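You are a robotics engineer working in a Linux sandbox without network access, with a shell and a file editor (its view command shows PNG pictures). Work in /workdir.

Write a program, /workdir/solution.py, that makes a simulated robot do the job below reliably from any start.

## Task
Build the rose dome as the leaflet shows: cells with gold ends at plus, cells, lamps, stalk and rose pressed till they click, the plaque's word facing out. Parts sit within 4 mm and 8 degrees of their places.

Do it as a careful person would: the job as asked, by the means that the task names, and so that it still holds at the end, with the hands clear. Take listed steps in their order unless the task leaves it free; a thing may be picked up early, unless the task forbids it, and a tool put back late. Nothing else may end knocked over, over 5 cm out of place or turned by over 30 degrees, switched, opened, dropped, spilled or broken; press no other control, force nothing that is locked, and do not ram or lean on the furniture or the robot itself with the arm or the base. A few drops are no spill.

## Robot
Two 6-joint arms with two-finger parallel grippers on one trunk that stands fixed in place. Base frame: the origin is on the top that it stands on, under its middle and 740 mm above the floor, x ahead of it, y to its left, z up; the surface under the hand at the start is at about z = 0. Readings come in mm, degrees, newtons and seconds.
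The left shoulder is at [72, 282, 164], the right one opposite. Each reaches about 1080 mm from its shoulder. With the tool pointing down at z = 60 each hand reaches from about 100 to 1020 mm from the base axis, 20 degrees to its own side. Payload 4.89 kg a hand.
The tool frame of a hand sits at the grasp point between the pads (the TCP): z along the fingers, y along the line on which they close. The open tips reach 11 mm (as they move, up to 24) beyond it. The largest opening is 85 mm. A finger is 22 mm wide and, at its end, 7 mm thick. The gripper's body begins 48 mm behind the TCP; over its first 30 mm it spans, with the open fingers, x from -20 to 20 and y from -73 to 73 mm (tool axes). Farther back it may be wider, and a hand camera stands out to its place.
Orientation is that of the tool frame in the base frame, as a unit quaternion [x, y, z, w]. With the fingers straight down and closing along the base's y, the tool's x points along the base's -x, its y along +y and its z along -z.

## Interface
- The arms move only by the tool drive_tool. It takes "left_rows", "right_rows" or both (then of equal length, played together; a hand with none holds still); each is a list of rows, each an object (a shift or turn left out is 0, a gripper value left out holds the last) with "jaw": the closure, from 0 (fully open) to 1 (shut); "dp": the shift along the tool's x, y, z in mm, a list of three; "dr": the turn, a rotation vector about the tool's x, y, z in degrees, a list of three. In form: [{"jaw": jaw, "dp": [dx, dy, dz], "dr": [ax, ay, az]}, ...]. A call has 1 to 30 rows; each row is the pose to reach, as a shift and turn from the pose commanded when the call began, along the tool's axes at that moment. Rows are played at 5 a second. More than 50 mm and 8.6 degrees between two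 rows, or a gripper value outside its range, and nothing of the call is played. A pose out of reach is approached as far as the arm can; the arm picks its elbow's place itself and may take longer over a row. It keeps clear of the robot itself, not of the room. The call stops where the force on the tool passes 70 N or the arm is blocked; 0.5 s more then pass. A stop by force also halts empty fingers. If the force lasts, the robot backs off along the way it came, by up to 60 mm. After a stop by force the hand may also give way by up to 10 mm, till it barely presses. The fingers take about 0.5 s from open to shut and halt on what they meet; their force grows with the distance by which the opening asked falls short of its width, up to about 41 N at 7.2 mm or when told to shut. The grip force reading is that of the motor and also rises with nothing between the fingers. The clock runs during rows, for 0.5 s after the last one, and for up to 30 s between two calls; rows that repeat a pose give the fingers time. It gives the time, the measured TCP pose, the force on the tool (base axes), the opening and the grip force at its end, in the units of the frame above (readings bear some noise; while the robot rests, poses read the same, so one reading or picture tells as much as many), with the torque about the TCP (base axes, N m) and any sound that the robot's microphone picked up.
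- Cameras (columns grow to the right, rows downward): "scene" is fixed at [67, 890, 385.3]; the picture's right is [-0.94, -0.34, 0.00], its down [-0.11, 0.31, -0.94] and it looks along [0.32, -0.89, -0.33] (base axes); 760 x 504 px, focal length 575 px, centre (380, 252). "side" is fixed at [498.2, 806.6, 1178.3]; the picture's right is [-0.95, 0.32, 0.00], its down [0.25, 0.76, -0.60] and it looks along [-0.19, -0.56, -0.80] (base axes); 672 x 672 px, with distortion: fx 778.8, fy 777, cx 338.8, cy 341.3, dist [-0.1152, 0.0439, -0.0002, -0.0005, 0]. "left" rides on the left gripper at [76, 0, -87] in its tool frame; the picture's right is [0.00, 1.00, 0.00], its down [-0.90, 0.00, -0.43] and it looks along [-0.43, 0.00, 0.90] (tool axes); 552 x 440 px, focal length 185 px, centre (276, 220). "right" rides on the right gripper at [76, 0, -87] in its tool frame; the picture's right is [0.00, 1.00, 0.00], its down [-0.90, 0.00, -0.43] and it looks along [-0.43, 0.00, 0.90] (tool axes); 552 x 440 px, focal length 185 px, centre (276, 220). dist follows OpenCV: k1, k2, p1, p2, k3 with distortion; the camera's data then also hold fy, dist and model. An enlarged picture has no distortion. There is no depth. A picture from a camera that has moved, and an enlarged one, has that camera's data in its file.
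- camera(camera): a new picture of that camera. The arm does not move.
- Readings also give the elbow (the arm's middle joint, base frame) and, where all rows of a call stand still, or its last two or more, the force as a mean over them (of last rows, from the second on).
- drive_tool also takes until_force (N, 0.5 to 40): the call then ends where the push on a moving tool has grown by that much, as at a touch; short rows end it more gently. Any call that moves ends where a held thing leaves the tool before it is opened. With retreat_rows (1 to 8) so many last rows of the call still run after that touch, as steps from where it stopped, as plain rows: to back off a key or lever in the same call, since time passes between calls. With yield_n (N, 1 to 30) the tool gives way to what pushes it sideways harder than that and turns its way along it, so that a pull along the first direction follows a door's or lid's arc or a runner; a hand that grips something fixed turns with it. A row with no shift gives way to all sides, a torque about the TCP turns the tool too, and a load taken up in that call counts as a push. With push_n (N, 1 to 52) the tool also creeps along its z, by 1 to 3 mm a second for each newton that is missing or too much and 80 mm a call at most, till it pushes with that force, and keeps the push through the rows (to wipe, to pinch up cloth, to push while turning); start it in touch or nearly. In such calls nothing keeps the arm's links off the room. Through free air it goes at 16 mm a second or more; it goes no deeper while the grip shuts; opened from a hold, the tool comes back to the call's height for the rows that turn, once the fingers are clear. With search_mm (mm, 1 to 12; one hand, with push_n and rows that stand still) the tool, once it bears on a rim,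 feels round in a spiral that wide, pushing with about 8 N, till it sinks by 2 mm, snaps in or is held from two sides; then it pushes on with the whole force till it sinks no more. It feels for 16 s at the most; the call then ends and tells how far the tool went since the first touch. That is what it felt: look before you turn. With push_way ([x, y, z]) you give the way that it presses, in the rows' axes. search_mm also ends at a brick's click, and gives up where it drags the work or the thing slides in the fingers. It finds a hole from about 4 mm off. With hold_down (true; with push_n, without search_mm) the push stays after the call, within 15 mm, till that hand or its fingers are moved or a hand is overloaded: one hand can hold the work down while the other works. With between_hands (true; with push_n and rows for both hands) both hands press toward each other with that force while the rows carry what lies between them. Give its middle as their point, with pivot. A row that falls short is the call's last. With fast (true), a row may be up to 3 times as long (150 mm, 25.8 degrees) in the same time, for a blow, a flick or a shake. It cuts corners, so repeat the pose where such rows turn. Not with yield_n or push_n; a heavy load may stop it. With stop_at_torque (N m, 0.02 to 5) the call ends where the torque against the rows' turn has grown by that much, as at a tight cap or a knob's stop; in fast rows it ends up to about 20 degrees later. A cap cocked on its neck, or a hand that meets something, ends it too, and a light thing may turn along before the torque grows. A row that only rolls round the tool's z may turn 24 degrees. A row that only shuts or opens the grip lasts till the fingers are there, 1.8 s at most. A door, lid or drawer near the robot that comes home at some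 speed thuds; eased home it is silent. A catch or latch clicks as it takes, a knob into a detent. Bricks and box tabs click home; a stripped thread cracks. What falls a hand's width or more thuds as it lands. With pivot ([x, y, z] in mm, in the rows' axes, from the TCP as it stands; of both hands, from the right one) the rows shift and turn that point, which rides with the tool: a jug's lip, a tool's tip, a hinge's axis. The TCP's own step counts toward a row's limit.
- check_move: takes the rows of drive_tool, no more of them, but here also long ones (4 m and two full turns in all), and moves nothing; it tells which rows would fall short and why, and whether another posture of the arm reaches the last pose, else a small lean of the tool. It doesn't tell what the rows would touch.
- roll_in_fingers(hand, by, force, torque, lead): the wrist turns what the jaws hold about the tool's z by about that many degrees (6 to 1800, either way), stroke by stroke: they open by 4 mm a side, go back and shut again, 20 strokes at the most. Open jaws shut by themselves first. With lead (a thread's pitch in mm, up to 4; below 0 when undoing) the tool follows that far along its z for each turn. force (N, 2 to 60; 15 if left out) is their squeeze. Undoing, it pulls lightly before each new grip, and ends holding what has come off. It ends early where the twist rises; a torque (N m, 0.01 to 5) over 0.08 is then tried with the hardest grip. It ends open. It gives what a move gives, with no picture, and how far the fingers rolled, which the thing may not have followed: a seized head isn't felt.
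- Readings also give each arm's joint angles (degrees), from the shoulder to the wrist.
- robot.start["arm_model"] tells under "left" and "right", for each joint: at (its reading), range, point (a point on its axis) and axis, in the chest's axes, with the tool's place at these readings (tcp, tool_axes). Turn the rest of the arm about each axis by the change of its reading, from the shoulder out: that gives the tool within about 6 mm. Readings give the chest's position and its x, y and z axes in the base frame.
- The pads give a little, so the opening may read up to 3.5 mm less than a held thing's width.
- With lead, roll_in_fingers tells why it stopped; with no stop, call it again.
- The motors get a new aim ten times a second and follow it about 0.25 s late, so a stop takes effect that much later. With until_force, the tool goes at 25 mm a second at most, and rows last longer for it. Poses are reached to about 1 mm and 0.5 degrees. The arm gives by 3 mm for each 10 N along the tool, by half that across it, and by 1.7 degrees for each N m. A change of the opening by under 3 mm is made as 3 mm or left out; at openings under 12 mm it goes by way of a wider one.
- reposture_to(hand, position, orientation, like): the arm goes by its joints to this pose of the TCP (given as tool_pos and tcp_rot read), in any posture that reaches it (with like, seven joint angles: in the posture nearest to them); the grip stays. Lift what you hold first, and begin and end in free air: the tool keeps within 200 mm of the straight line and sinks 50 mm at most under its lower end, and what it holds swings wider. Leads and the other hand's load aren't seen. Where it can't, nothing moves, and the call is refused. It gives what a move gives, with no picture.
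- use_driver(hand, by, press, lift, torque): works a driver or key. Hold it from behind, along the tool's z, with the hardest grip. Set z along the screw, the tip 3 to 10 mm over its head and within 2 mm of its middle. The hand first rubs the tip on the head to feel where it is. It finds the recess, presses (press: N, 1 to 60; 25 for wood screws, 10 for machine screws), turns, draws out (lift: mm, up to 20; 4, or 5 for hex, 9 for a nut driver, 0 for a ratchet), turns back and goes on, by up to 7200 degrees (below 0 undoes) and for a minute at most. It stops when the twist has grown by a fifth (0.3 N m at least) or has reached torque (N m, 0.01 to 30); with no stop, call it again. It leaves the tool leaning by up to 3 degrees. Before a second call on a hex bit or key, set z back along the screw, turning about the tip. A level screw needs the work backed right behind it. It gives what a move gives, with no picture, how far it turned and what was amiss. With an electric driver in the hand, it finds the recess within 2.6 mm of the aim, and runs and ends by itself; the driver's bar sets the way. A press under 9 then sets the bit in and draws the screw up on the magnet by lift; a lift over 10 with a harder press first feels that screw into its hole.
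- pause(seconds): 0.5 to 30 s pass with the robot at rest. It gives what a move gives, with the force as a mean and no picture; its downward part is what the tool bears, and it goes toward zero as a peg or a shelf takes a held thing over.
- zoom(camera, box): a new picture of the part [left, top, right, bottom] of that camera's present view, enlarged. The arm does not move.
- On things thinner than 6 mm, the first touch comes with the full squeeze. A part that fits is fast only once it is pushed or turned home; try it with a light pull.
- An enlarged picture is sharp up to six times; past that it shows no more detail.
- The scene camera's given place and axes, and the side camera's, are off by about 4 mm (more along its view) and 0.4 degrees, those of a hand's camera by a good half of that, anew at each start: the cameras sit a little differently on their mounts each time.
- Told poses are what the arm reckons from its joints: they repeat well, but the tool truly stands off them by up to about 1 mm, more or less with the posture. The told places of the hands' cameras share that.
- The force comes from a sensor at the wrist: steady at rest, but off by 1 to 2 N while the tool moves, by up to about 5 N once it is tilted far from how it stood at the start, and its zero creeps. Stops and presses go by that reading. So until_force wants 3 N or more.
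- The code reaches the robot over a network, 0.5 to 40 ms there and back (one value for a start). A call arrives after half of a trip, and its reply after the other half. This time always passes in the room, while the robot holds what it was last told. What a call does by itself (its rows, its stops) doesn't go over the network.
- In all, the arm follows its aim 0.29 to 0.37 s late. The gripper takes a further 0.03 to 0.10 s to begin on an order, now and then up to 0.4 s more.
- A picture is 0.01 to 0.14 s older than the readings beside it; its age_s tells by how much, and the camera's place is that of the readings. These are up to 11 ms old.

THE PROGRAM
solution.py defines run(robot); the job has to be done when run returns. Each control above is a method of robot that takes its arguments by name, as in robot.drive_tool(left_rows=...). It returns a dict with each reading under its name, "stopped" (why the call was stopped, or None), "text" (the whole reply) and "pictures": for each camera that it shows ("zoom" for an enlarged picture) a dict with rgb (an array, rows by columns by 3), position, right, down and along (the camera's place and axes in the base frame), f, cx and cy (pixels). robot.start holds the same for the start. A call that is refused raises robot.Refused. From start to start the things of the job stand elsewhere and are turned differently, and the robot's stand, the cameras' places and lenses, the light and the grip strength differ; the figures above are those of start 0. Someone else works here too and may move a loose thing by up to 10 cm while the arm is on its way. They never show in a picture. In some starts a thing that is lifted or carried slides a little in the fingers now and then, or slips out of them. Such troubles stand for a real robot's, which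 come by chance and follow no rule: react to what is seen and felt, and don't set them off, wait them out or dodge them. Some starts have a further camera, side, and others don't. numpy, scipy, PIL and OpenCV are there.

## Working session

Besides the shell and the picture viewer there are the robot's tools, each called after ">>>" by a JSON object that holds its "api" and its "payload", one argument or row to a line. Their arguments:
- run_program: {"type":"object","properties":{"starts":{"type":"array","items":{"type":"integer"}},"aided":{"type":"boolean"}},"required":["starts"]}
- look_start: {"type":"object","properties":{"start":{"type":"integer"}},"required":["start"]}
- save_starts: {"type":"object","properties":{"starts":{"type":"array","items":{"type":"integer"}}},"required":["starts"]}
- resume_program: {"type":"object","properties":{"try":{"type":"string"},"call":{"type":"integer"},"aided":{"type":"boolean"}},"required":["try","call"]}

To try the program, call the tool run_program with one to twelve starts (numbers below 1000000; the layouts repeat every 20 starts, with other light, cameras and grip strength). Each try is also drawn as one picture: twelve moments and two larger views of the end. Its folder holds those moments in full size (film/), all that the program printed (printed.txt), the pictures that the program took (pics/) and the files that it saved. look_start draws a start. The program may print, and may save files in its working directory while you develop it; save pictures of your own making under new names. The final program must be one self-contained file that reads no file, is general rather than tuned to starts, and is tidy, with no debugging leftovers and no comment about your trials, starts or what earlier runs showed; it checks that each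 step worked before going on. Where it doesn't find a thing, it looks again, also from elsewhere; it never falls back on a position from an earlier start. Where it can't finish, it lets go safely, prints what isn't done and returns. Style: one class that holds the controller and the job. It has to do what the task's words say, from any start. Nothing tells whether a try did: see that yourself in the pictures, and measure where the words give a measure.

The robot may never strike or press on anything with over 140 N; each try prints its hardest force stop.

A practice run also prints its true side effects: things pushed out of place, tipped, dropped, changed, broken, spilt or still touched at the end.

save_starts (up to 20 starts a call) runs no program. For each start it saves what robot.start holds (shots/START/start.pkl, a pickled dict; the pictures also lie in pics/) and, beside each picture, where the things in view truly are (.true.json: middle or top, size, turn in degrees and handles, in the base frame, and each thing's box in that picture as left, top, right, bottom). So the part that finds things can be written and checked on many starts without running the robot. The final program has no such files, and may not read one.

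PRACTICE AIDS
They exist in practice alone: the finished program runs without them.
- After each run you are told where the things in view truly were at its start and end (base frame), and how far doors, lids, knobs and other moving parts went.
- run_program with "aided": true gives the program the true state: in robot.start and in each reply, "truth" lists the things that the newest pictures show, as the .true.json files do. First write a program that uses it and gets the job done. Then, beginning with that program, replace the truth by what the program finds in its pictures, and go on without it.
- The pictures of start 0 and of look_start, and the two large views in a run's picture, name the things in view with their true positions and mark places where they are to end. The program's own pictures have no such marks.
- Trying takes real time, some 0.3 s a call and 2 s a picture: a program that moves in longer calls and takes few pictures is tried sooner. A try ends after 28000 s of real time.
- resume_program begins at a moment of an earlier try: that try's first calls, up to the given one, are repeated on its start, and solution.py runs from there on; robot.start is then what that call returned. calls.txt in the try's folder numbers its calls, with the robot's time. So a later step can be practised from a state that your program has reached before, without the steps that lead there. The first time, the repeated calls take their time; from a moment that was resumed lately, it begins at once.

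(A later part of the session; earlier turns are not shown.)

```bash
cd /workdir && cat src/c_motion.py src/d_look.py
```

```text
class RoseDomeBuilder:
    """The controller of the two arms and the job that they do. A step that fails raises RuntimeError."""

    def __init__(self, robot):
        self.robot = robot
        self.troubles = (RuntimeError, robot.Refused)
        self.reply = robot.start
        self.arm = {hand: self.arm_geometry(hand) for hand in HANDS}
        self.aim = {hand: self.measured(hand) for hand in HANDS}
        self.lens = {hand: robot.start["pictures"][hand] for hand in HANDS}
        self.mount = {hand: inverse(self.aim[hand]) @ camera_pose(self.lens[hand]) for hand in HANDS}
        self.mount_error = {hand: np.eye(4) for hand in HANDS}
        self.gains = {}
        self.clicked = False
        self.leaflet = None
        self.boards = {}
        self.base = None
        self.loose = []
        self.steps = [SimpleNamespace(kind=kind, seat=seat, begun=False, hand=None, done=False) for kind, seat in STEPS]
        self.held = {hand: None for hand in HANDS}
        self.sought = None
        self.mistaken = []
        self.tried = []
        self.failed_grasps = []

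    # ------------------------------------------------------------ arms and obstacles

    def arm_geometry(self, hand):
        model = self.robot.start["arm_model"][hand]
        point, axis = np.array(model["point"]), np.array(model["axis"])
        across = axis[1]
        return SimpleNamespace(
            foot=point[0] + self.robot.start["chest position"],
            offset=(point[5] - point[0]) @ across,
            upper=length(np.cross(point[3] - point[1], across)),
            fore=length(np.cross(point[4] - point[3], across)),
            wrist=abs((point[6] - point[5]) @ axis[5]),
            tool=abs((np.array(model["tcp"]) - point[5]) @ axis[6]),
            roll_limit=model["range"][6][1] - 4)

    def wrist_axes(self, hand, point, along):
        """Wrist centre, the axis that shoulder and elbow turn about, and the axis of the fifth joint."""
        arm = self.arm[hand]
        centre = point - arm.tool * along
        out = (centre - arm.foot)[:2]
        swing = np.degrees(np.arcsin(np.clip(arm.offset / length(out), -1, 1)))
        across = heading(bearing(out) - swing + 90)
        return centre, across, unit(np.cross(along, across))

    def outreach(self, hand, pose):
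        """The level way from the arm's foot to its wrist."""
        return (place(drawn_back(pose, self.arm[hand].tool)) - self.arm[hand].foot) * (1, 1, 0)

    def roll_of(self, hand, pose):
        fifth = self.wrist_axes(hand, pose[:3, 3], pose[:3, 2])[2]
        return np.degrees(np.arctan2(-fifth @ pose[:3, 1], -fifth @ pose[:3, 0]))

    def rolled(self, hand, point, along, roll):
        return frame(point, along, -self.wrist_axes(hand, point, along)[2]) @ turn(Z, -roll)

    def arm_spheres(self, hand, pose, opening):
        """Spheres that cover the arm behind the fingers, or None where the arm can't take the pose."""
        arm = self.arm[hand]
        centre, across, fifth = self.wrist_axes(hand, pose[:3, 3], pose[:3, 2])
        knuckle = centre - arm.wrist * fifth
        wrist = knuckle - arm.offset * across
        span = wrist - arm.foot
        far = length(span)
        if (not 150 < far < arm.upper + arm.fore - 8 or span @ np.cross(across, Z) < 60
                or abs(across @ pose[:3, 2]) > 0.93 or abs(self.roll_of(hand, pose)) > arm.roll_limit):
            return None
        ahead = (arm.upper ** 2 - arm.fore ** 2 + far ** 2) / (2 * far)
        elbow = arm.foot + unit(span) * ahead + unit(np.cross(span, across)) * np.sqrt(arm.upper ** 2 - ahead ** 2)
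        links = np.vstack([np.linspace(a, b, n) for a, b, n in (
            (elbow, wrist, 8), (wrist, knuckle, 3), (knuckle, centre, 3), (centre, place(pose, -150 * Z), 3))])
        return np.vstack([np.column_stack([links, np.full(len(links), 58.0)]), moved_spheres(pose, gripper_spheres(opening))])

    def fitted(self):
        """The parts that a hand has put on the base."""
        return [SimpleNamespace(kind=step.kind, pose=self.base.pose @ step.seat) for step in self.steps if step.hand]

    def things(self):
        """The kind and pose of all that is known to stand on the table."""
        return [*self.boards.values(), *self.loose, *self.fitted()] + ([self.base] if self.base else [])

    def gaps(self, point, ignore=None):
        """How far the points are from the table, the leaflet, the wall behind it and the known things."""
        gap = point[:, 2]
        if self.leaflet is not None:
            up_slope, along, out = place(inverse(self.leaflet @ LEAFLET.face), point).T
            sheet = np.maximum.reduce([out, abs(along) - LEAFLET.half[1], point[:, 2] - LEAFLET.height])
            gap = np.minimum.reduce([gap, sheet, LEAFLET.depth - place(inverse(self.leaflet), point)[:, 0]])
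        for thing in self.things():
            if thing is not ignore:
                gap = np.minimum(gap, distance_to(thing, point))
        return gap

    def clearance(self, spheres, ignore=None):
        return (self.gaps(spheres[:, :3], ignore) - spheres[:, 3]).min()

    def arm_clear(self, hand, pose, opening, margin=3.0, ignore=None):
        spheres = self.arm_spheres(hand, pose, opening)
        return spheres is not None and self.clearance(spheres, ignore) > margin

    def free(self, hand, pose, opening, margin=10.0):
        """Whether the arm, the fingers and what they hold are all in free air."""
        spheres = finger_spheres(opening)
        if self.held[hand]:
            skin = place(self.held[hand].grip, self.held[hand].kind.skin)
            spheres = np.vstack([spheres, np.column_stack([skin, np.full(len(skin), 2.0)])])
        return self.arm_clear(hand, pose, opening, margin) and self.clearance(moved_spheres(pose, spheres)) > margin

    # ------------------------------------------------------------ motion

    def measured(self, hand):
        pose = shift(self.reply[hand + "_tool_pos"])
        pose[:3, :3] = Rotation.from_quat(self.reply[hand + "_tcp_rot"]).as_matrix()
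        return pose

    def width(self, hand):
        return self.reply[hand + "_width"]

    def push(self, hand):
        return self.reply[hand + "_contact_force"][2]

    def rows(self, hand, poses):
        """The poses as rows whose turns run on smoothly, also past half a turn."""
        rows, last = [], np.zeros(3)
        for pose in poses:
            move, spin = twist(inverse(self.aim[hand]) @ pose)
            last = min((spin, spin - 360 * unit(spin)), key=lambda way: length(way - last))
            rows.append({"dp": move.tolist(), "dr": last.tolist()})
        return rows

    def drive(self, hand, poses, opening=None, until_force=None):
        """Plays the poses; tells whether a touch ended the move."""
        options = {"until_force": until_force} if until_force else {}
        jaw = {} if opening is None else {"jaw": float(np.clip(1 - opening / WIDEST, 0, 1))}
        for first in range(0, len(poses), 25):
            start, chunk = self.aim[hand], poses[first:first + 25]
            self.reply = self.robot.drive_tool(**{hand + "_rows": [{**row, **jaw} for row in self.rows(hand, chunk)]}, **options)
            self.clicked |= "snap" in str(self.reply.get("heard", ""))
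            stop = self.reply["stopped"] or ("out of reach" if "out of reach" in self.reply["text"] else None)
            if stop and "lies on the row" in stop:
                way = unit(place(chunk[-1]) - place(start))
                self.aim[hand] = shift(way * ((place(self.measured(hand)) - place(start)) @ way)) @ start
                return True
            if stop:
                self.aim[hand] = self.measured(hand)
                raise RuntimeError("the %s hand was stopped: %s" % (hand, stop))
            self.aim[hand] = chunk[-1]
        return False

    def move(self, hand, goal, step=20.0, **options):
        return self.drive(hand, between(self.aim[hand], goal, step) + [goal], **options)

    def anchor(self, hand):
        """Reckons the next moves from where the tool is measured to be, so that small errors don't add up."""
        self.aim[hand] = shift(place(self.measured(hand)) - place(self.aim[hand])) @ self.aim[hand]

    def set_opening(self, hand, opening):
        self.drive(hand, [self.aim[hand]] * 4, opening=opening)

    def crossing(self, hand, start, goal):
        """Poses that swing round the arm's foot and keep the last joint inside its range."""
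        foot = self.arm[hand].foot * (1, 1, 0)
        ends = np.array([[length((place(pose) - foot)[:2]), bearing(place(pose) - foot), pose[2, 3],
                          self.roll_of(hand, pose), *pose[:3, 2]] for pose in (start, goal)])

        def pose_at(share):
            radius, swing, height, roll, *along = ends[0] + share * (ends[1] - ends[0])
            return self.rolled(hand, foot + radius * heading(swing) + height * Z, unit(along), roll)

        knots = [pose_at(share) for share in np.linspace(0, 1, 9)]
        legs = [twist(inverse(a) @ b) for a, b in zip(knots, knots[1:])]
        count = int(np.ceil(8 * max(max(length(move) / 30, length(spin) / 7) for move, spin in legs) + 1e-6))
        return [pose_at(k / count) for k in range(1, count + 1)]

    def routes(self, hand, start, goal, opening):
        """Ways through free air, the lowest first: up, across and down."""
        lowest = min(start[2, 3], goal[2, 3])
        for height in np.arange(lowest, max(start[2, 3], goal[2, 3], 400) + 30, 30):
            up, over = (raised(end, max(0, height - end[2, 3])) for end in (start, goal))
            across = self.crossing(hand, up, over)
            if all(self.free(hand, pose, opening) for pose in across[:-1]):
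                yield (between(start, up, 30) if height > start[2, 3] else []) + across + between(over, goal, 30)

    def route(self, hand, goal, opening, then=()):
        """A way to the goal from which the further poses are in reach too, or None."""
        start, leads = self.aim[hand], [[]]
        if length(self.outreach(hand, start)) < CRAMPED:
            lead = between(start, shift(60 * unit(self.outreach(hand, start))) @ start, 20)
            leads += [lead] if all(self.free(hand, pose, opening, 4) for pose in lead) else []
        for lead in leads:
            for route in itertools.islice(self.routes(hand, (lead or [start])[-1], goal, opening), 0, 7, 3):
                rows = self.rows(hand, lead[-1:] + thinned(route, 16) + list(then))
                if "every row is in reach" in self.robot.check_move(**{hand + "_rows": rows})["text"]:
                    return lead + route
        return None

    def travel(self, hand, goal, opening=None):
        """Goes to the goal through free air; tells whether there was a way."""
        if length(np.concatenate(twist(inverse(self.aim[hand]) @ goal))) < 1.5 and opening is None:
            return True
        route = self.route(hand, goal, max(self.width(hand), opening or 0))
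        if route is not None:
            self.drive(hand, route + [goal] * 2, opening=opening)
            if length(place(self.measured(hand)) - place(goal)) > 4:
                self.aim[hand] = self.measured(hand)
                self.move(hand, goal)
            self.anchor(hand)
        return route is not None

    def park(self, hand):
        return self.travel(hand, tool_down(np.multiply(PARKING_SPOT, (1, SIDE[hand], 1))))

    # ------------------------------------------------------------ looking

    def zoom(self, hand, middle, half):
        """An enlarged picture round a line of sight; both are given as tangents."""
        lens = self.lens[hand]
        size = np.array(lens["rgb"].shape[1::-1])
        half = size * np.clip(half * lens["f"] / size[1], 1 / 12, 1 / 2)
        middle = np.clip(np.multiply(middle, lens["f"]) + (lens["cx"], lens["cy"]), half, size - half)
        corner = np.round(middle - half)
        box = np.concatenate([corner, np.minimum(corner + np.round(2 * half), size)])
        return self.robot.zoom(camera=hand, box=box.astype(int).tolist())["pictures"]["zoom"]

    def view_of(self, hand, picture, hiding=()):
        """The picture as a view, with the fingers and the hiding things masked out."""
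        tool = camera_pose(picture) @ inverse(self.mount[hand])
        covered = [place(tool, piece) for piece in finger_solids(self.width(hand))]
        covered += [place(thing.pose, shape.points) for thing in hiding if thing.kind is not DOME
                    for shape in thing.kind.shapes if shape.colour]
        view = make_view(picture, self.gains[hand], camera_pose(picture) @ self.mount_error[hand], covered)
        view.tool = tool
        return view

    def look(self, hand, point, size, hiding=()):
        seen = place(inverse(self.measured(hand) @ self.mount[hand]), point)
        return self.view_of(hand, self.zoom(hand, seen[:2] / seen[2], size / 2 / seen[2]), hiding)

    def assembly(self, hand):
        """What hides parts of the base: the parts on it and the one in the hand."""
        held = self.held[hand]
        return self.fitted() + ([SimpleNamespace(kind=held.kind, pose=self.measured(hand) @ held.grip)] if held else [])

    def stand_off(self, hand, point, distance, elevation, azimuths):
        """Takes the camera to the first of the places that it can reach; returns that azimuth."""
        for azimuth in azimuths:
            pose = tool_down((0, 0, 0), azimuth, max(0, 72 - elevation))
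            way = np.cos(np.radians(elevation)) * heading(azimuth) - np.sin(np.radians(elevation)) * Z
            pose = shift(point - distance * way - place(pose @ self.mount[hand])) @ pose
            opening = None if self.held[hand] else WIDEST
            if self.free(hand, pose, opening or self.width(hand)) and self.travel(hand, pose, opening):
                return azimuth
        return None

    def look_around(self, hand, point, size, elevations, apart=70, first=0, hiding=()):
        """Views of the point, one for each elevation; those of one elevation lie at least that far apart."""
        views, taken = [], []
        usual = bearing(point - self.arm[hand].foot) + first
        for elevation in elevations:
            azimuths = [usual + turned for turned in sorted(range(-150, 181, 30), key=abs)
                        if all(level != elevation or abs(wrap(usual + turned - other)) >= apart for level, other in taken)]
            azimuth = self.stand_off(hand, point, max(180, 1.15 * size), elevation, azimuths)
            if azimuth is not None:
                taken.append((elevation, azimuth))
                views.append(self.look(hand, point, size, hiding))
        return views

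    def overview(self, hand, spot=SURVEY_SPOTS[0]):
        """A sharp view of the hand's half of the table."""
        if not self.travel(hand, tool_down(np.multiply(spot, (1, SIDE[hand], 1))), None if self.held[hand] else WIDEST):
            raise RuntimeError("the %s hand finds no way up to look" % hand)
        picture = stitched([self.zoom(hand, (across, up), 0.34) for across in (-0.42, 0.42) for up in (-0.85, -0.18)])
        self.gains[hand] = white_balance(picture["rgb"])
        return self.view_of(hand, picture, self.assembly(hand))

    def on_table(self, point):
        depth, along, _ = place(inverse(self.leaflet), point)
        in_reach = abs(point[1]) < 650 and all(length((point - arm.foot)[:2]) > 110 for arm in self.arm.values())
        return in_reach and depth < (0 if abs(along) < LEAFLET.half[1] + 15 else LEAFLET.depth - 20)

    def update_things(self, hand, view):
        """Replaces what is known of the loose parts on the hand's half of the table by what the view shows."""
        board = self.boards[hand]
        board.pose = fit(board.kind, board.pose, [view], ON_TABLE)[0]
        self.find_base(view)
        own = lambda point: SIDE[hand] * point[1] > -40
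        pool = [thing for thing in self.loose if not own(spot_of(thing))]
        self.loose = []
        for kind in PARTS:
            count = sum(step.kind is kind and not step.hand for step in self.steps)
            count -= sum(held is not None and held.kind is kind for held in self.held.values())
            found = detect(kind, [view], lambda point: own(point) and self.on_table(point), BOARD / 2) if count else []
            for thing in found:
                spot = spot_of(thing)
                doubts = sum(name == kind.name and length(point - spot) < 20 for name, point in self.mistaken)
                doubts += any(distance_to(other, spot[None])[0] < -1 for other in self.loose)
                doubts += self.base is not None and length((spot - place(self.base.pose))[:2]) < 70
                thing.score *= 0.6 ** doubts
            known = sorted(found + [thing for thing in pool if thing.kind is kind], key=lambda thing: -thing.score)
            self.loose += [thing for thing in known if thing.score > (0.25 if kind is self.sought else SURE)][:count]

    def find_base(self, view):
        """Follows the base where the view shows it away from its known place."""
        if self.base:
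            pose, support, _ = fit(BASE, self.base.pose, [view], ON_TABLE)
            if support > 0.45 and length(place(pose) - place(self.base.pose)) < 5:
                return
        found = detect(BASE, [view], self.on_table, BOARD / 2)
        if found and found[0].score > 0.35:
            self.base = found[0]
            self.base.pose[2, 3] = 0

    def survey(self, hand, spot=SURVEY_SPOTS[0]):
        self.park(OTHER[hand])
        self.update_things(hand, self.overview(hand, spot))

    def take_stock(self):
        """The first look at the table: leaflet, boards, base and parts."""
        views = {hand: self.overview(hand) for hand in HANDS}
        self.leaflet = locate(LEAFLET, views.values(), np.arange(400, 700, 6), np.arange(-250, 250, 6))
        for hand, view in views.items():
            pose = locate(BOARDS[hand], [view], np.arange(200, 500, 6), SIDE[hand] * np.arange(100, 500, 6))
            self.boards[hand] = SimpleNamespace(kind=BOARDS[hand], pose=pose)
            self.update_things(hand, view)
        for spot, hand in itertools.product(SURVEY_SPOTS[1:], HANDS):
            if self.base is None:
                self.survey(hand, spot)
        if self.base is None:
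            raise RuntimeError("the base is not to be seen")

    def calibrate(self, hand):
        """Learns how the hand's camera truly sits from views of the base; returns those views."""
        for spot in SURVEY_SPOTS:
            self.park(OTHER[hand])
            views = self.look_around(hand, place(self.base.pose, BASE.spot), 232, (90, 90, 60, 60), apart=140, first=90)
            pose, support, error = fit(BASE, self.base.pose, views, ON_TABLE, (20, 14, 10, 7, 5, 3, 2, 1.2, 1.2), CAMERA_PLAY)
            if len(views) > 1 and support > 0.72:
                self.base.pose, self.mount_error[hand] = pose, self.mount_error[hand] @ error
                return views
            self.survey(hand, spot)
        raise RuntimeError("the %s camera gets no clear view of the base" % hand)

    def read_poles(self, view):
        """Turns each cell's seat so that the gold end lies at the mark that has a cross bar."""
        for step, bay in zip(self.steps, BAYS):
            bars = {side: brightness(view, self.base.pose, cuboid((12.8 * side,), bay + np.array([-3.6, -2.8, 2.8, 3.6]), (6.5,)))
                    for side in (1, -1)}
            step.seat = frame(place(step.seat), max(bars, key=lambda side: bars[side].mean()) * X, -Z)

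    def search_base(self, step):
        """Looks whether the step's part has fallen onto the base or sits loosely in its place."""
        kind, hand, middle = step.kind, hands_for(self.base)[0], place(self.base.pose)
        self.park(OTHER[hand])
        views = self.look_around(hand, middle + 28 * Z, 200, (90, 60, 60))
        barred = [spot_of(part) for part in self.fitted() if part.kind is kind]
        barred += [point for name, point in self.mistaken if name == kind.name]
        allowed = lambda point: length((point - middle)[:2]) < 100 and all(length((point - other)[:2]) > 10 for other in barred)
        pose, support, _ = fit(kind, raised(self.base.pose @ step.seat, 3), views, (3, 3, 3, 5, 5, 5))
        found = [SimpleNamespace(kind=kind, pose=pose, score=support)]
        for level, first in itertools.product((12, 28), range(len(views))):
            found += detect(kind, views[first:] + views[:first], allowed, level)
        found = [thing for thing in found if thing.score > SURE and allowed(spot_of(thing))]
        if found:
            self.loose = [thing for thing in self.loose if thing.kind is not kind] + [max(found, key=lambda thing: thing.score)]

    def examine(self, hand, thing):
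        """Measures the thing's pose from close by; tells whether it is there."""
        kind, spot = thing.kind, spot_of(thing)
        middle = place(thing.pose, (kind.skin.min(0) + kind.skin.max(0)) / 2)
        views = self.look_around(hand, middle, 1.3 * kind.size + 25, (90, 50, 50))
        if len(views) < 2:
            return False
        level = place(thing.pose, kind.skin)[:, 2].min()
        poses = [thing.pose] + [other.pose for other in detect(kind, views, lambda point: length(point - spot) < 25, level)]
        fits = [fit(kind, pose, views, kind.spread) for pose in poses]
        fits = [(pose, support * (place(pose, kind.skin)[:, 2].min() > -4)) for pose, support, _ in fits]
        pose, support = max(fits, key=lambda result: result[1])
        if support < 0.5:
            self.mistaken.append((kind.name, spot))
            return False
        thing.pose = frame(place(pose), pose[:3, 2], -Z if abs(pose[2, 2]) < 0.9 else X) if kind.round else pose
        return True

    def face_word_out(self, hand, plaque):
        """Turns the plaque's frame so that its word faces -y."""
        letters = cuboid(np.linspace(-19, 19, 60), (0,), np.linspace(11, 17, 5))
        marks = {}
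        for spin in sorted(EITHER_WAY, key=lambda spin: -(plaque.pose @ turn(Z, spin))[0, 1]):
            pose = plaque.pose @ turn(Z, spin)
            azimuths = [bearing(pose[:3, 1]) + aside for aside in (0, 20, -20, 40, -40, 55, -55)]
            if any(self.stand_off(hand, spot_of(plaque), 180, elevation, azimuths) is not None for elevation in (45, 58, 68)):
                view = self.look(hand, spot_of(plaque), 80)
                pose = fit(PLAQUE, pose, [view], (1, 1, 1, 1, 1, 1))[0]
                marks[spin] = brightness(view, pose, letters - Y).std()
                if marks[spin] > WORD_CONTRAST:
                    break
        if not marks:
            raise RuntimeError("neither face of the plaque can be seen")
        spin = max(EITHER_WAY, key=lambda spin: marks.get(spin, WORD_CONTRAST))
        plaque.pose = plaque.pose @ turn(Z, spin)
```

```bash
cd /workdir && cat src/e_job.py src/z_run.py
```

```text
    # ------------------------------------------------------------ planning

    def in_reach(self, hand, options):
        """The options, the cheapest first, whose poses the arm can go through."""
        refused = []
        for option in sorted(options, key=lambda option: option.price):
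            wrist = place(drawn_back(option.tool, 200))
            if sum(length(wrist - other) < 20 for other in refused) < 2 and len(refused) < 16:
                self.park(OTHER[hand])
                if self.route(hand, option.poses[0], option.opening, option.poses[1:]):
                    yield option
                else:
                    refused.append(wrist)

    def effort(self, hand, tool):
        cramp = max(0, CRAMPED - 20 - length(self.outreach(hand, tool)))
        return angle_between(tool[:3, 2], -Z) / 40 + abs(self.roll_of(hand, tool)) / 200 + cramp / 40

    def grasps(self, hand, thing):
        """The ways to take the thing where it lies."""
        kind, options = thing.kind, []
        for (style, (price, grip, width)), spin in itertools.product(enumerate(kind.grips), kind.spins):
            tool = thing.pose @ turn(Z, spin) @ grip
            poses = [drawn_back(tool, APPROACH), tool, raised(tool, LIFT)]
            if tool[2, 2] > -0.35 or not all(self.arm_clear(hand, pose, width + 12, ignore=thing) for pose in poses):
                continue
            price += self.effort(hand, tool) + 3 * sum(
                length(np.concatenate(twist(inverse(tool) @ other))) < 12 for other in self.failed_grasps)
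            for play, narrow in ((12, 0), (7, 0.5), (4, 1.5)):
                gap = self.clearance(moved_spheres(tool, finger_spheres(width + play)), ignore=thing)
                if gap > -2.5:
                    options.append(SimpleNamespace(price=price + narrow + 2 * max(0, 0.5 - gap), tool=tool, poses=poses,
                                                   opening=width + play, style=style, width=width,
                                                   grip=inverse(turn(Z, spin) @ grip)))
                if gap > 0.5:
                    break
        return options

    def placings(self, hand, kind, grip, pose):
        """The ways to bring a part that is held in this grip to the pose."""
        options = []
        for spin in kind.spins:
            tool = pose @ turn(Z, spin) @ inverse(grip)
            poses = [raised(tool, kind.hover), tool, drawn_back(tool, APPROACH)]
            if tool[2, 2] < -0.35 and all(self.arm_clear(hand, step, kind.release, margin=1.0) for step in poses):
                gap = self.clearance(moved_spheres(raised(tool, kind.early), finger_spheres(kind.release - 3)))
                if gap > -2.5:
                    options.append(SimpleNamespace(price=self.effort(hand, tool) + max(0, 0.5 - gap), tool=tool, poses=poses,
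                                                   opening=kind.release, spin=spin))
        return options

    def placing(self, hand, kind, grip, pose):
        return next(self.in_reach(hand, self.placings(hand, kind, grip, pose)), None)

    def direct_grasp(self, hand, thing, seat, dearest=np.inf):
        """A grasp with which the part can be taken straight to its seat, or None."""
        kind, goal, options = thing.kind, self.base.pose @ seat, []
        prices = {}
        for grasp in self.grasps(hand, thing):
            if grasp.style not in prices:
                prices[grasp.style] = min((way.price for way in self.placings(hand, kind, grasp.grip, goal)), default=np.inf)
            if grasp.price < dearest and prices[grasp.style] < np.inf:
                grasp.price += prices[grasp.style]
                options.append(grasp)
        return next((grasp for grasp in self.in_reach(hand, options) if self.placing(hand, kind, grasp.grip, goal)), None)

    def laying_grasp(self, hand, thing):
        """A grasp with which the part can be laid down in its handy attitude, or None."""
        kind, options = thing.kind, self.grasps(hand, thing)
        for grasp in options:
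            tilt = min(angle_between((kind.laid @ turn(Z, spin) @ inverse(grasp.grip))[:3, 2], -Z) for spin in kind.spins)
            grasp.price += (tilt / 55) ** 4
        return next(self.in_reach(hand, options), None)

    def free_spots(self, hand, radius):
        """Level places with that much room on the hand's side, the handiest first."""
        disc = cuboid(np.arange(-radius, radius, 4), np.arange(-radius, radius, 4), (2,))
        disc = disc[length(disc) < radius]
        grid = cuboid(range(220, 500, 40), SIDE[hand] * np.arange(60, 500, 40), (0, BOARD))
        for spot in sorted(grid, key=lambda spot: length(spot - (380, 250 * SIDE[hand], 0))):
            if np.all(abs(self.gaps(spot + disc) - 2) < 0.5):
                yield spot

    def resting(self, hand, seat):
        """A way to lay the held part down from where it can be taken to its seat; failing that, any way."""
        kind, grip = self.held[hand].kind, self.held[hand].grip
        spots = list(itertools.islice(self.free_spots(hand, kind.size / 2 + 22), 0, 12, 3))
        for handy, spot, yaw in itertools.product((True, False), spots, range(0, 360, 30)):
            pose = turn(Z, yaw) @ kind.laid
            pose = shift(spot - (*place(pose, kind.spot)[:2], place(pose, kind.skin)[:, 2].min())) @ pose
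            if self.placings(hand, kind, grip, pose) and (
                    not handy or self.direct_grasp(hand, SimpleNamespace(kind=kind, pose=pose), seat, dearest=2.6)):
                way = self.placing(hand, kind, grip, pose)
                if way:
                    return way
        return None

    # ------------------------------------------------------------ handling a part

    def pick(self, hand, thing, grasp):
        """Takes the thing and lifts it, checking that it is still there and then that it is held."""
        kind = thing.kind
        if not self.travel(hand, grasp.poses[0], grasp.opening):
            raise RuntimeError("there is no way to the " + kind.name)
        view = self.look(hand, spot_of(thing), 1.3 * kind.size + 25)
        pose, support, _ = fit(kind, thing.pose, [view], (1.2, 1.2, 0.9, 0.5, 0.5, 2), (4, 2, 1.2))
        if support < 0.35 or length(place(pose, kind.spot) - spot_of(thing)) > 3.5:
            raise RuntimeError("the %s is no longer where it was" % kind.name)
        tool = pose @ inverse(grasp.grip)
        self.failed_grasps.append(grasp.tool)
        if not self.move(hand, drawn_back(tool, 18), step=5, until_force=5):
            self.anchor(hand)
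            self.move(hand, tool, step=2, until_force=4)
        short = length(place(tool) - place(self.aim[hand]))
        if short > 2.5:
            raise RuntimeError("the fingers met something on their way to the " + kind.name)
        self.set_opening(hand, kind.squeeze)
        grip = inverse(self.measured(hand)) @ pose
        if not max(0.6, grasp.width - 3.5) < self.width(hand) < grasp.width + 4:
            raise RuntimeError("the fingers did not close on the " + kind.name)
        self.failed_grasps.pop()
        self.loose = [other for other in self.loose if other is not thing]
        self.held[hand] = SimpleNamespace(kind=kind, grip=centred(grip, grasp.grip), width=self.width(hand))
        self.move(hand, raised(self.aim[hand], LIFT), step=6)

    def holding(self, hand):
        return self.held[hand] is not None and self.width(hand) > max(0.6, self.held[hand].width - 7)

    def check_grip(self, hand):
        """Measures how the part sits in the fingers."""
        held = self.held[hand]
        if not self.holding(hand):
            raise RuntimeError("the %s slipped out of the fingers" % held.kind.name)
        view = self.look(hand, place(self.measured(hand) @ held.grip, held.kind.skin.mean(0)), 1.3 * held.kind.size + 25)
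        view.camera = inverse(view.tool) @ view.camera
        held.grip = fit(held.kind, held.grip, [view], IN_FINGERS, (6, 4, 2, 1.2))[0]

    def refit_base(self, hand):
        """Measures the base from where the hand stands; tells whether it is still in its place."""
        view = self.look(hand, place(self.base.pose, BASE.spot), 190, self.assembly(hand))
        pose, support, _ = fit(BASE, self.base.pose, [view], (3, 3, 0.01, 0.01, 0.01, 2), (8, 5, 3, 2, 1.2))
        if support > SURE:
            self.base.pose = pose
        return support > SURE

    def hover(self, hand, seat):
        """Brings the held part over the seat, following the base if that has been moved; returns the way in."""
        held = self.held[hand]
        for spot in SURVEY_SPOTS:
            way = self.placing(hand, held.kind, held.grip, self.base.pose @ seat)
            if way is None:
                raise RuntimeError("the %s can't be brought to its place as it is held" % held.kind.name)
            if not self.travel(hand, raised(way.poses[0], OVERHEAD)) or self.refit_base(hand):
                if self.travel(hand, way.poses[0]) and self.refit_base(hand):
                    return way
            self.survey(hand, spot)
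        raise RuntimeError("the base is not to be seen")

    def insert(self, hand, seat):
        """Brings the held part to the seat and feels it in."""
        held, way = self.held[hand], self.hover(hand, seat)
        kind, self.clicked = held.kind, False
        for _ in range(3):
            self.check_grip(hand)
            goal = self.base.pose @ seat @ turn(Z, way.spin) @ inverse(held.grip)
            self.move(hand, raised(goal, max(kind.entry + 9, self.aim[hand][2, 3] - goal[2, 3])), step=5)
            blocked = self.move(hand, raised(goal, kind.entry + 6), step=5, until_force=4)
            if not blocked and self.tap_in(hand, goal) and self.press_in(hand, seat):
                return
            self.move(hand, raised(self.aim[hand], 15 + self.push(hand) / STIFFNESS), step=3)
            if not self.refit_base(hand):
                way = self.hover(hand, seat)
        raise RuntimeError("the %s does not go into its place" % kind.name)

    def tap_in(self, hand, goal):
        """Taps the held part down on and round the goal; tells whether it got past the rim."""
        kind, missed = self.held[hand].kind, []
        spots = sorted(cuboid(*[np.arange(-4, 4.1, 0.25)] * 2, (0,)), key=length)
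        for _ in range(TAPS):
            target = shift(next(spot for spot in spots if all(length(spot - other) > TAP_PITCH for other in missed))) @ goal
            self.anchor(hand)
            clear = raised(self.aim[hand], max(0, goal[2, 3] + kind.entry + 5 - self.aim[hand][2, 3]))
            self.drive(hand, between(self.aim[hand], clear, 5) + [raised(target, kind.entry + 5), raised(target, kind.entry + 3)])
            touched = self.move(hand, raised(target, -4), step=1.2, until_force=4)
            offset = place(self.measured(hand)) - place(goal)
            if self.clicked or offset[2] < kind.inside:
                return touched or self.clicked
            missed.append(offset * (1, 1, 0))
        return False

    def press_in(self, hand, seat):
        """Presses the held part as hard as the grip allows; tells whether it has clicked or still sits in its place."""
        held = self.held[hand]
        if held.kind.press:
            self.press(hand, held.kind.press, (self.measured(hand) @ held.grip)[2, 3] - seat[2, 3] + 3)
            if not self.clicked:
                self.check_grip(hand)
        pose, goal = self.measured(hand) @ held.grip, self.base.pose @ seat
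        return self.clicked or (-3 < pose[2, 3] - goal[2, 3] < held.kind.inside and angle_between(pose[:3, 2], goal[:3, 2]) < 12)

    def press(self, hand, force, depth):
        """Presses down step by step till a click comes, up to that force and that depth."""
        floor = self.measured(hand)[2, 3] - depth
        while not self.clicked and self.push(hand) < force and self.measured(hand)[2, 3] > floor:
            self.move(hand, raised(self.aim[hand], -2), step=1)

    def press_from_above(self, hand, step):
        """Presses a part that lies in its place home with the finger tips; tells whether it went home."""
        kind, (height, opening) = step.kind, step.kind.button
        top = place(self.base.pose @ step.seat) + (height + TIP) * Z
        usual = bearing(-self.aim[hand][:3, 0])
        tools = (tool_down(top, usual + yaw) for yaw in sorted(range(-150, 181, 30), key=abs))
        tool = next((tool for tool in tools if self.travel(hand, raised(tool, kind.entry + 12))), None)
        if tool is None:
            raise RuntimeError("there is no way to press on the " + kind.name)
        self.set_opening(hand, opening)
        self.move(hand, raised(tool, -3), step=1.5, until_force=4)
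        self.press(hand, HARDEST_PRESS, self.measured(hand)[2, 3] - top[2] + 3)
        proud = self.measured(hand)[2, 3] - top[2]
        self.let_go(hand, opening)
        return self.clicked or abs(proud) < 1

    def let_go(self, hand, opening):
        """Eases off, opens the fingers and takes them away; they open wider if they drag something along."""
        self.move(hand, raised(self.aim[hand], max(0, self.push(hand) - 2) / STIFFNESS), step=3)
        self.held[hand], start = None, self.aim[hand]
        for wider in (0, 6, 12):
            self.set_opening(hand, opening + wider)
            if not self.withdraw(hand):
                return
            self.move(hand, start, step=3)
        raise RuntimeError("the %s hand does not come free" % hand)

    def withdraw(self, hand):
        """Draws the fingers back or, where the arm can't, lifts them; tells whether they caught on something."""
        try:
            return self.move(hand, drawn_back(self.aim[hand], APPROACH), step=5, until_force=4)
        except RuntimeError:
            return self.move(hand, raised(self.aim[hand], LIFT), step=5, until_force=4)

    def set_down(self, hand, seat):
        """Lays the held part on a free place."""
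        kind = self.held[hand].kind
        way = self.resting(hand, seat)
        if way and self.travel(hand, way.poses[0]):
            self.move(hand, raised(way.tool, 8), step=5, until_force=4)
        self.move(hand, raised(self.aim[hand], -self.aim[hand][2, 3]), step=2, until_force=3)
        self.loose.append(SimpleNamespace(kind=kind, pose=self.measured(hand) @ self.held[hand].grip, score=1.0))
        self.let_go(hand, self.width(hand) + 10)

    def in_place(self, step):
        """Looks, if need be also from elsewhere, whether the part is where it was put."""
        kind, hand = step.kind, step.hand
        proud = 4 if kind.button and not self.clicked else 0
        size = 1.3 * kind.size + 25
        for spot in (None, *SURVEY_SPOTS[:2]):
            if spot:
                self.survey(hand, spot)
                self.look_around(hand, place(self.base.pose @ step.seat, kind.spot), size, (60,))
            self.refit_base(hand)
            goal = raised(self.base.pose @ step.seat, proud)
            view = self.look(hand, place(goal, kind.skin.mean(0)), size)
            pose, support, _ = fit(kind, goal, [view], (2, 2, 0.5 + proud / 4, 4, 4, 1.5), (5, 3, 2, 1.2))
            straight = kind.button or angle_between(pose[:3, 2], goal[:3, 2]) < 5.5
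            if support >= kind.shown and straight and length(place(pose, kind.spot) - place(goal, kind.spot)) < 4:
                return True
        return False

    # ------------------------------------------------------------ the job

    def find(self, step):
        """Looks for a loose part for this step, also from elsewhere, and picks the handiest."""
        kind = self.sought = step.kind
        tried = lambda thing: sum(length(spot_of(thing) - point) < 20 for point in self.tried)
        known = lambda least: sorted((thing for thing in self.loose if thing.kind is kind and thing.score > least),
                                     key=lambda thing: length(spot_of(thing) - place(self.base.pose)) + 300 * tried(thing))
        for spot in SURVEY_SPOTS:
            hands = hands_for(known(SURE)[0]) if known(SURE) else HANDS
            self.survey(hands[0], spot)
            if not known(SURE) or hands_for(known(SURE)[0]) != hands:
                self.survey(hands[1], spot)
            if step.begun or not known(SURE):
                self.search_base(step)
            for thing in known(SURE) or known(0):
                self.tried.append(spot_of(thing))
                return thing
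        raise RuntimeError("no %s is to be seen" % kind.name)

    def fetch(self, step):
        """Puts the step's part in its place or, where no grasp allows that, lays it down more handily."""
        kind, thing = step.kind, self.find(step)
        hands = hands_for(thing)
        if not self.examine(hands[0], thing):
            raise RuntimeError("the %s is not where it seemed to be" % kind.name)
        if kind is PLAQUE:
            self.face_word_out(hands[0], thing)
        for dearest, hand in itertools.product((3.5, 6), hands):
            grasp = self.direct_grasp(hand, thing, step.seat, dearest)
            if grasp:
                self.pick(hand, thing, grasp)
                step.begun = True
                self.insert(hand, step.seat)
                step.hand = hand
                if kind.early and not self.clicked:
                    self.move(hand, raised(self.aim[hand], kind.early / 2), step=3)
                self.let_go(hand, kind.release)
                return
        for hand in hands:
            grasp = self.laying_grasp(hand, thing)
            if grasp:
                self.pick(hand, thing, grasp)
                self.set_down(hand, step.seat)
                return
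        raise RuntimeError("the %s can't be taken as it lies" % kind.name)

    def secure(self, step):
        """Checks that the part is in its place and clicks it home if it has not clicked yet."""
        if not self.in_place(step):
            step.hand = None
            raise RuntimeError("the %s has not stayed in its place" % step.kind.name)
        if step.kind.button and not self.clicked and not self.press_from_above(step.hand, step):
            step.hand = None
            raise RuntimeError("the %s does not click home" % step.kind.name)
        step.done = True

    def recover(self, step):
        """Empties the hands and lifts them clear."""
        for hand in HANDS:
            with contextlib.suppress(*self.troubles):
                if self.holding(hand) and not step.hand:
                    self.move(hand, raised(self.aim[hand], LIFT), step=8)
                    self.set_down(hand, step.seat)
                self.held[hand] = None
                if self.aim[hand][2, 3] < 200:
                    self.set_opening(hand, min(WIDEST, self.width(hand) + 8))
                    self.move(hand, raised(self.aim[hand], LIFT), step=8)

    def carry_out(self, step):
        for _ in range(ATTEMPTS):
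            try:
                if not step.hand:
                    self.fetch(step)
                if step.hand:
                    return self.secure(step)
            except self.troubles as trouble:
                print("Trying again:", trouble)
                self.recover(step)
        raise RuntimeError("the %s could not be fitted" % step.kind.name)

    def build(self):
        try:
            self.take_stock()
            self.calibrate("right")
            self.read_poles(self.calibrate("left")[0])
            for step in self.steps:
                self.carry_out(step)
        except self.troubles as trouble:
            print("Giving up:", trouble)
        for hand in HANDS:
            with contextlib.suppress(*self.troubles):
                self.park(hand)
        missing = [step.kind.name for step in self.steps if not step.done]
        print("Not fitted: " + ", ".join(missing) if missing else "The rose dome is built.")

def run(robot):
    RoseDomeBuilder(robot).build()
```

```bash
cd /workdir && cat dev/x_debug.py dev/l.sh dev/ov.py dev/ed.py mk.sh; ./mk.sh x_debug.py; python3 -c "import ast;ast.parse(open('solution.py').read())"
```

```text
# ======== development only ========
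import time as _time, pickle as _pickle, traceback as _tb
np.set_printoptions(precision=1, suppress=True, linewidth=200)
_LOG = open("log.txt", "w")
def log(*a):
    print(*[round(float(x), 2) if isinstance(x, (float, np.floating)) else x for x in a], file=_LOG, flush=True)
TAGS = {"base": "dome base", "cell": "battery cell", "lamp": "lamp plug", "deck": "moss deck", "stalk": "rose stalk", "collar": "rose leaf collar", "rose": "velvet rose head", "plaque": "brass plaque", "dome": "clear dome"}
CENTRE = {"base": (0, -13.5, 15), "cell": (0, 0, 0), "lamp": (0, 0, 14.5), "deck": (0, 0, 9), "stalk": (0, 0, 38), "collar": (0, 0, 8.5), "rose": (0, 0, 26.5), "plaque": (0, 0, 14), "dome": (0, 0, 80)}
_STATE = SimpleNamespace(truth=[], n=0, b=None, tag="", depth=0, quiet=0)
class Spy:
    def __init__(s, robot): s._r = robot; s.start = robot.start; s.Refused = robot.Refused
    def __getattr__(s, name):
        f = getattr(s._r, name)
        def g(**k):
            r = f(**k); _STATE.n += 1
            if r.get("truth"): _STATE.truth = r["truth"]
            if name == "drive_tool":
                h = "left" if "left_rows" in k else "right"
                if _STATE.depth or r["stopped"] or r.get("heard"):
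                    log("    #%d" % _STATE.n, h[0], np.array(r[h + "_tool_pos"]), "F", np.array(r[h + "_contact_force"]), "w", r[h + "_width"], r[h + "_finger_force"], r.get("heard") or "", "TOUCH" if "lies on the row" in (r["stopped"] or "") else (r["stopped"] or "")[:150])
                if len(r["text"].split("\n")[0]) > 0 and not r["stopped"] and "commanded" in r["text"]: log("    TEXT", r["text"][:300])
            if name == "check_move" and "every row is in reach" not in r["text"]: log("    check:", r["text"][:5], r["text"].split("(", 1)[-1][:75].replace("\n", " "))
            return r
        return g
def versus(kind, pose):
    c = place(pose, CENTRE.get(kind.name, (0, 0, 0)))
    T = [t for t in _STATE.truth if t["name"] == TAGS.get(kind.name)]
    tilt = angle_between(pose[:3, 2], Z)
    if not T: return "%s tilt %.1f" % (c, tilt)
    t = min(T, key=lambda t: length(np.array(t["centre"]) - c))
    yaw = "" if kind.round else " dyaw %.1f" % wrap(bearing(pose[:3, 0]) - t["yaw"], 180 if kind in (DECK, COLLAR) else 360)
    return "%s err %s tilt %.1f/%s%s" % (c, c - t["centre"], tilt, t["tilt"], yaw)
_make_view, _fit = make_view, fit
def make_view(picture, *a):
    v = _make_view(picture, *a); v.rgb = picture["rgb"]; return v
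def draw(name, kind, pose, views):
    ims = []
    for v in views:
        im = v.rgb.copy(); im[v.free == 0] = im[v.free == 0] * 0.75 + (0, 0, 50)
        for sh, pt, px, n in contour(kind, pose, v):
            for q in px: cv2.circle(im, tuple(np.round(q * 8).astype(int).tolist()), 9, (255, 0, 255), -1, cv2.LINE_AA, 3)
        ims.append(cv2.copyMakeBorder(im, 0, max(0, 450 - im.shape[0]), 0, 0, 0)[:450])
    cv2.imwrite("v%04d_%s_%s.jpg" % (_STATE.n, name, kind.name), np.hstack(ims)[..., ::-1])
def fit(kind, seed, views, *a, **k):
    import sys
    out = _fit(kind, seed, views, *a, **k)
    who = sys._getframe(1).f_code.co_name
    if who == "<genexpr>": who = sys._getframe(2).f_code.co_name
    if who in vars(RoseDomeBuilder) and who not in ("update_things", "find_base"):
        pose, move = out[0], twist(inverse(seed) @ out[0])
        if who == "check_grip":
            move = (place(pose, kind.spot) - place(seed, kind.spot), twist(pose @ inverse(seed))[1]); pose = views[0].tool @ pose
        log("  #%d" % _STATE.n, who, kind.name, "sup", out[1], "moved", move[0], move[1], versus(kind, pose))
        draw(who, kind, out[0], views)
        if KEEP and who in KEEP:
            _pickle.dump(dict(kind=kind.name, seed=seed, pose=out[0], truth=_STATE.truth, views=[dict(rgb=cv2.imencode(".png", v.rgb)[1], free=cv2.imencode(".png", v.free)[1], camera=v.camera, f=v.f, centre=v.centre, tool=v.tool) for v in views], gains=_STATE.b.gains, widths={h: _STATE.b.width(h) for h in HANDS}), open("k%04d_%s_%s.pkl" % (_STATE.n, who, kind.name), "wb"))
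    return out
KEEP = ("check_grip", "refit_base", "pick", "face_word_out", "examine", "in_place")
def _wrap(name, loud=False, show=lambda r: ""):
    if not hasattr(RoseDomeBuilder, name): return
    f = getattr(RoseDomeBuilder, name)
    def g(self, *a, **k):
        if name != "direct_grasp" or not _STATE.quiet: log("#%d t%.0f r%.0f" % (_STATE.n, self.reply["time"], _time.time() - _STATE.t0), name, *[x if isinstance(x, (str, int)) else getattr(getattr(x, "kind", x), "name", "") for x in a])
        _STATE.depth += loud; _STATE.quiet += name == "set_down"
        try:
            r = f(self, *a, **k)
        except RuntimeError as e:
            log("  !!", name, e); raise
        finally:
            _STATE.depth -= loud; _STATE.quiet -= name == "set_down"
        if show(r): log("  ->", show(r))
        return r
    setattr(RoseDomeBuilder, name, g)
for _n in ("calibrate", "fetch", "secure", "recover", "set_down", "search_base"): _wrap(_n)
for _n in ("pick", "insert", "let_go", "press_from_above"): _wrap(_n, True)
_wrap("direct_grasp", show=lambda g: g and "price %.1f open %s tilt %.0f az %.0f" % (g.price, g.opening, angle_between(g.tool[:3, 2], -Z), bearing(-g.tool[:3, 0])))
_wrap("update_things", show=lambda r: " ".join("%s%s%.2f" % (t.kind.name, np.round(spot_of(t)).astype(int), t.score) for t in _STATE.b.loose))
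_press = RoseDomeBuilder.press_in
def _p(self, hand, seat):
    off = lambda: place(self.measured(hand) @ self.held[hand].grip) - place(self.base.pose @ seat)
    h0 = off()[2]; r = _press(self, hand, seat)
    log("  went_in", self.held[hand].kind.name, "touch", h0, "end", off(), "F", self.push(hand), "click" if self.clicked else "", r); return r
RoseDomeBuilder.press_in = _p
_tap = RoseDomeBuilder.tap_in
def _f(self, hand, goal):
    n = _STATE.n; r = _tap(self, hand, goal)
    log("  taps", self.held[hand].kind.name, (_STATE.n - n) // 2, place(self.measured(hand)) - place(goal), r); return r
RoseDomeBuilder.tap_in = _f
_update = RoseDomeBuilder.update_things
def _u(self, hand, view):
    _update(self, hand, view)
    im = view.rgb.copy()
    for t in self.loose + ([self.base] if self.base else []):
        q = project(view, spot_of(t)); cv2.putText(im, "%s %.2f" % (t.kind.name, t.score), tuple(np.clip(q + 8, -2000, 2000).astype(int).tolist()), 0, 0.5, (255, 0, 255), 1)
    cv2.imwrite("s%04d_%s.jpg" % (_STATE.n, hand), im[..., ::-1])
RoseDomeBuilder.update_things = _u
def report(b):
    log("  FINAL", [s.kind.name for s in b.steps if not s.done])
def run(robot):
    _STATE.t0 = _time.time(); _STATE.truth = robot.start.get("truth") or []
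    b = _STATE.b = RoseDomeBuilder(Spy(robot))
    try: b.build()
    except BaseException:
        log(_tb.format_exc()); print(_tb.format_exc()[-300:])
    if _STATE.truth: report(b)
    log("END #%d t%.0f r%.0f cpu%.0f" % (_STATE.n, b.reply["time"], _time.time() - _STATE.t0, _time.process_time()))
#!/bin/bash
# brief log: l.sh run [pattern-to-drop]
grep -v -E "^    (#|check)|^  -> [a-z]+\[|update_things${2:+|$2}" /workdir/runs/$1*/log.txt | cut -c1-170
import json,glob,sys,time
exec(''.join(open('/workdir/src/'+f).read() for f in ('a_head.py','b_vision.py','b_parts.py')))
np.set_printoptions(precision=1,suppress=True,linewidth=200)
def pics(run):
    out=[]
    for f in sorted(glob.glob('/workdir/runs/%s/pics/*_zoom.json'%run),key=lambda f:int(f.split('/')[-1].split('_')[0])):
        d=json.load(open(f));d['file']=f[:-4]+'png';d['position']=np.array(d['position']);out.append(d)
    return out
def rgb(d): return dict(d,rgb=cv2.imread(d['file'])[...,::-1].copy())
def overviews(run):
    P=pics(run);i=0
    while i<len(P)-3:
        if P[i]['position'][2]>480 and all(length(P[i+k]['position']-P[i]['position'])<1 for k in range(4)):
            p=stitched([rgb(d) for d in P[i:i+4]]);g=white_balance(p['rgb']);v=make_view(p,g,camera_pose(p));v.rgb=p['rgb'];v.gains=g;v.file=P[i]['file'];yield v;i+=4
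        else: i+=1
def sub(p,*pairs):
    p='/workdir/'+(p if '/' in p else 'src/'+p);s=open(p).read()
    for a,b in zip(pairs[::2],pairs[1::2]):
        assert s.count(a)==1,(p,a,s.count(a))
        s=s.replace(a,b)
    open(p,'w').write(s)
#!/bin/bash
# mk.sh [debug-file ...]
cd /workdir/src; cat a_head.py b_vision.py b_parts.py c_motion.py d_look.py e_job.py z_run.py > ../solution.py; cd ..
for f in "$@"; do cat dev/$f >> solution.py; done
python3 -c "import ast;ast.parse(open('/workdir/solution.py').read())" && wc -l solution.py
1510 solution.py
```

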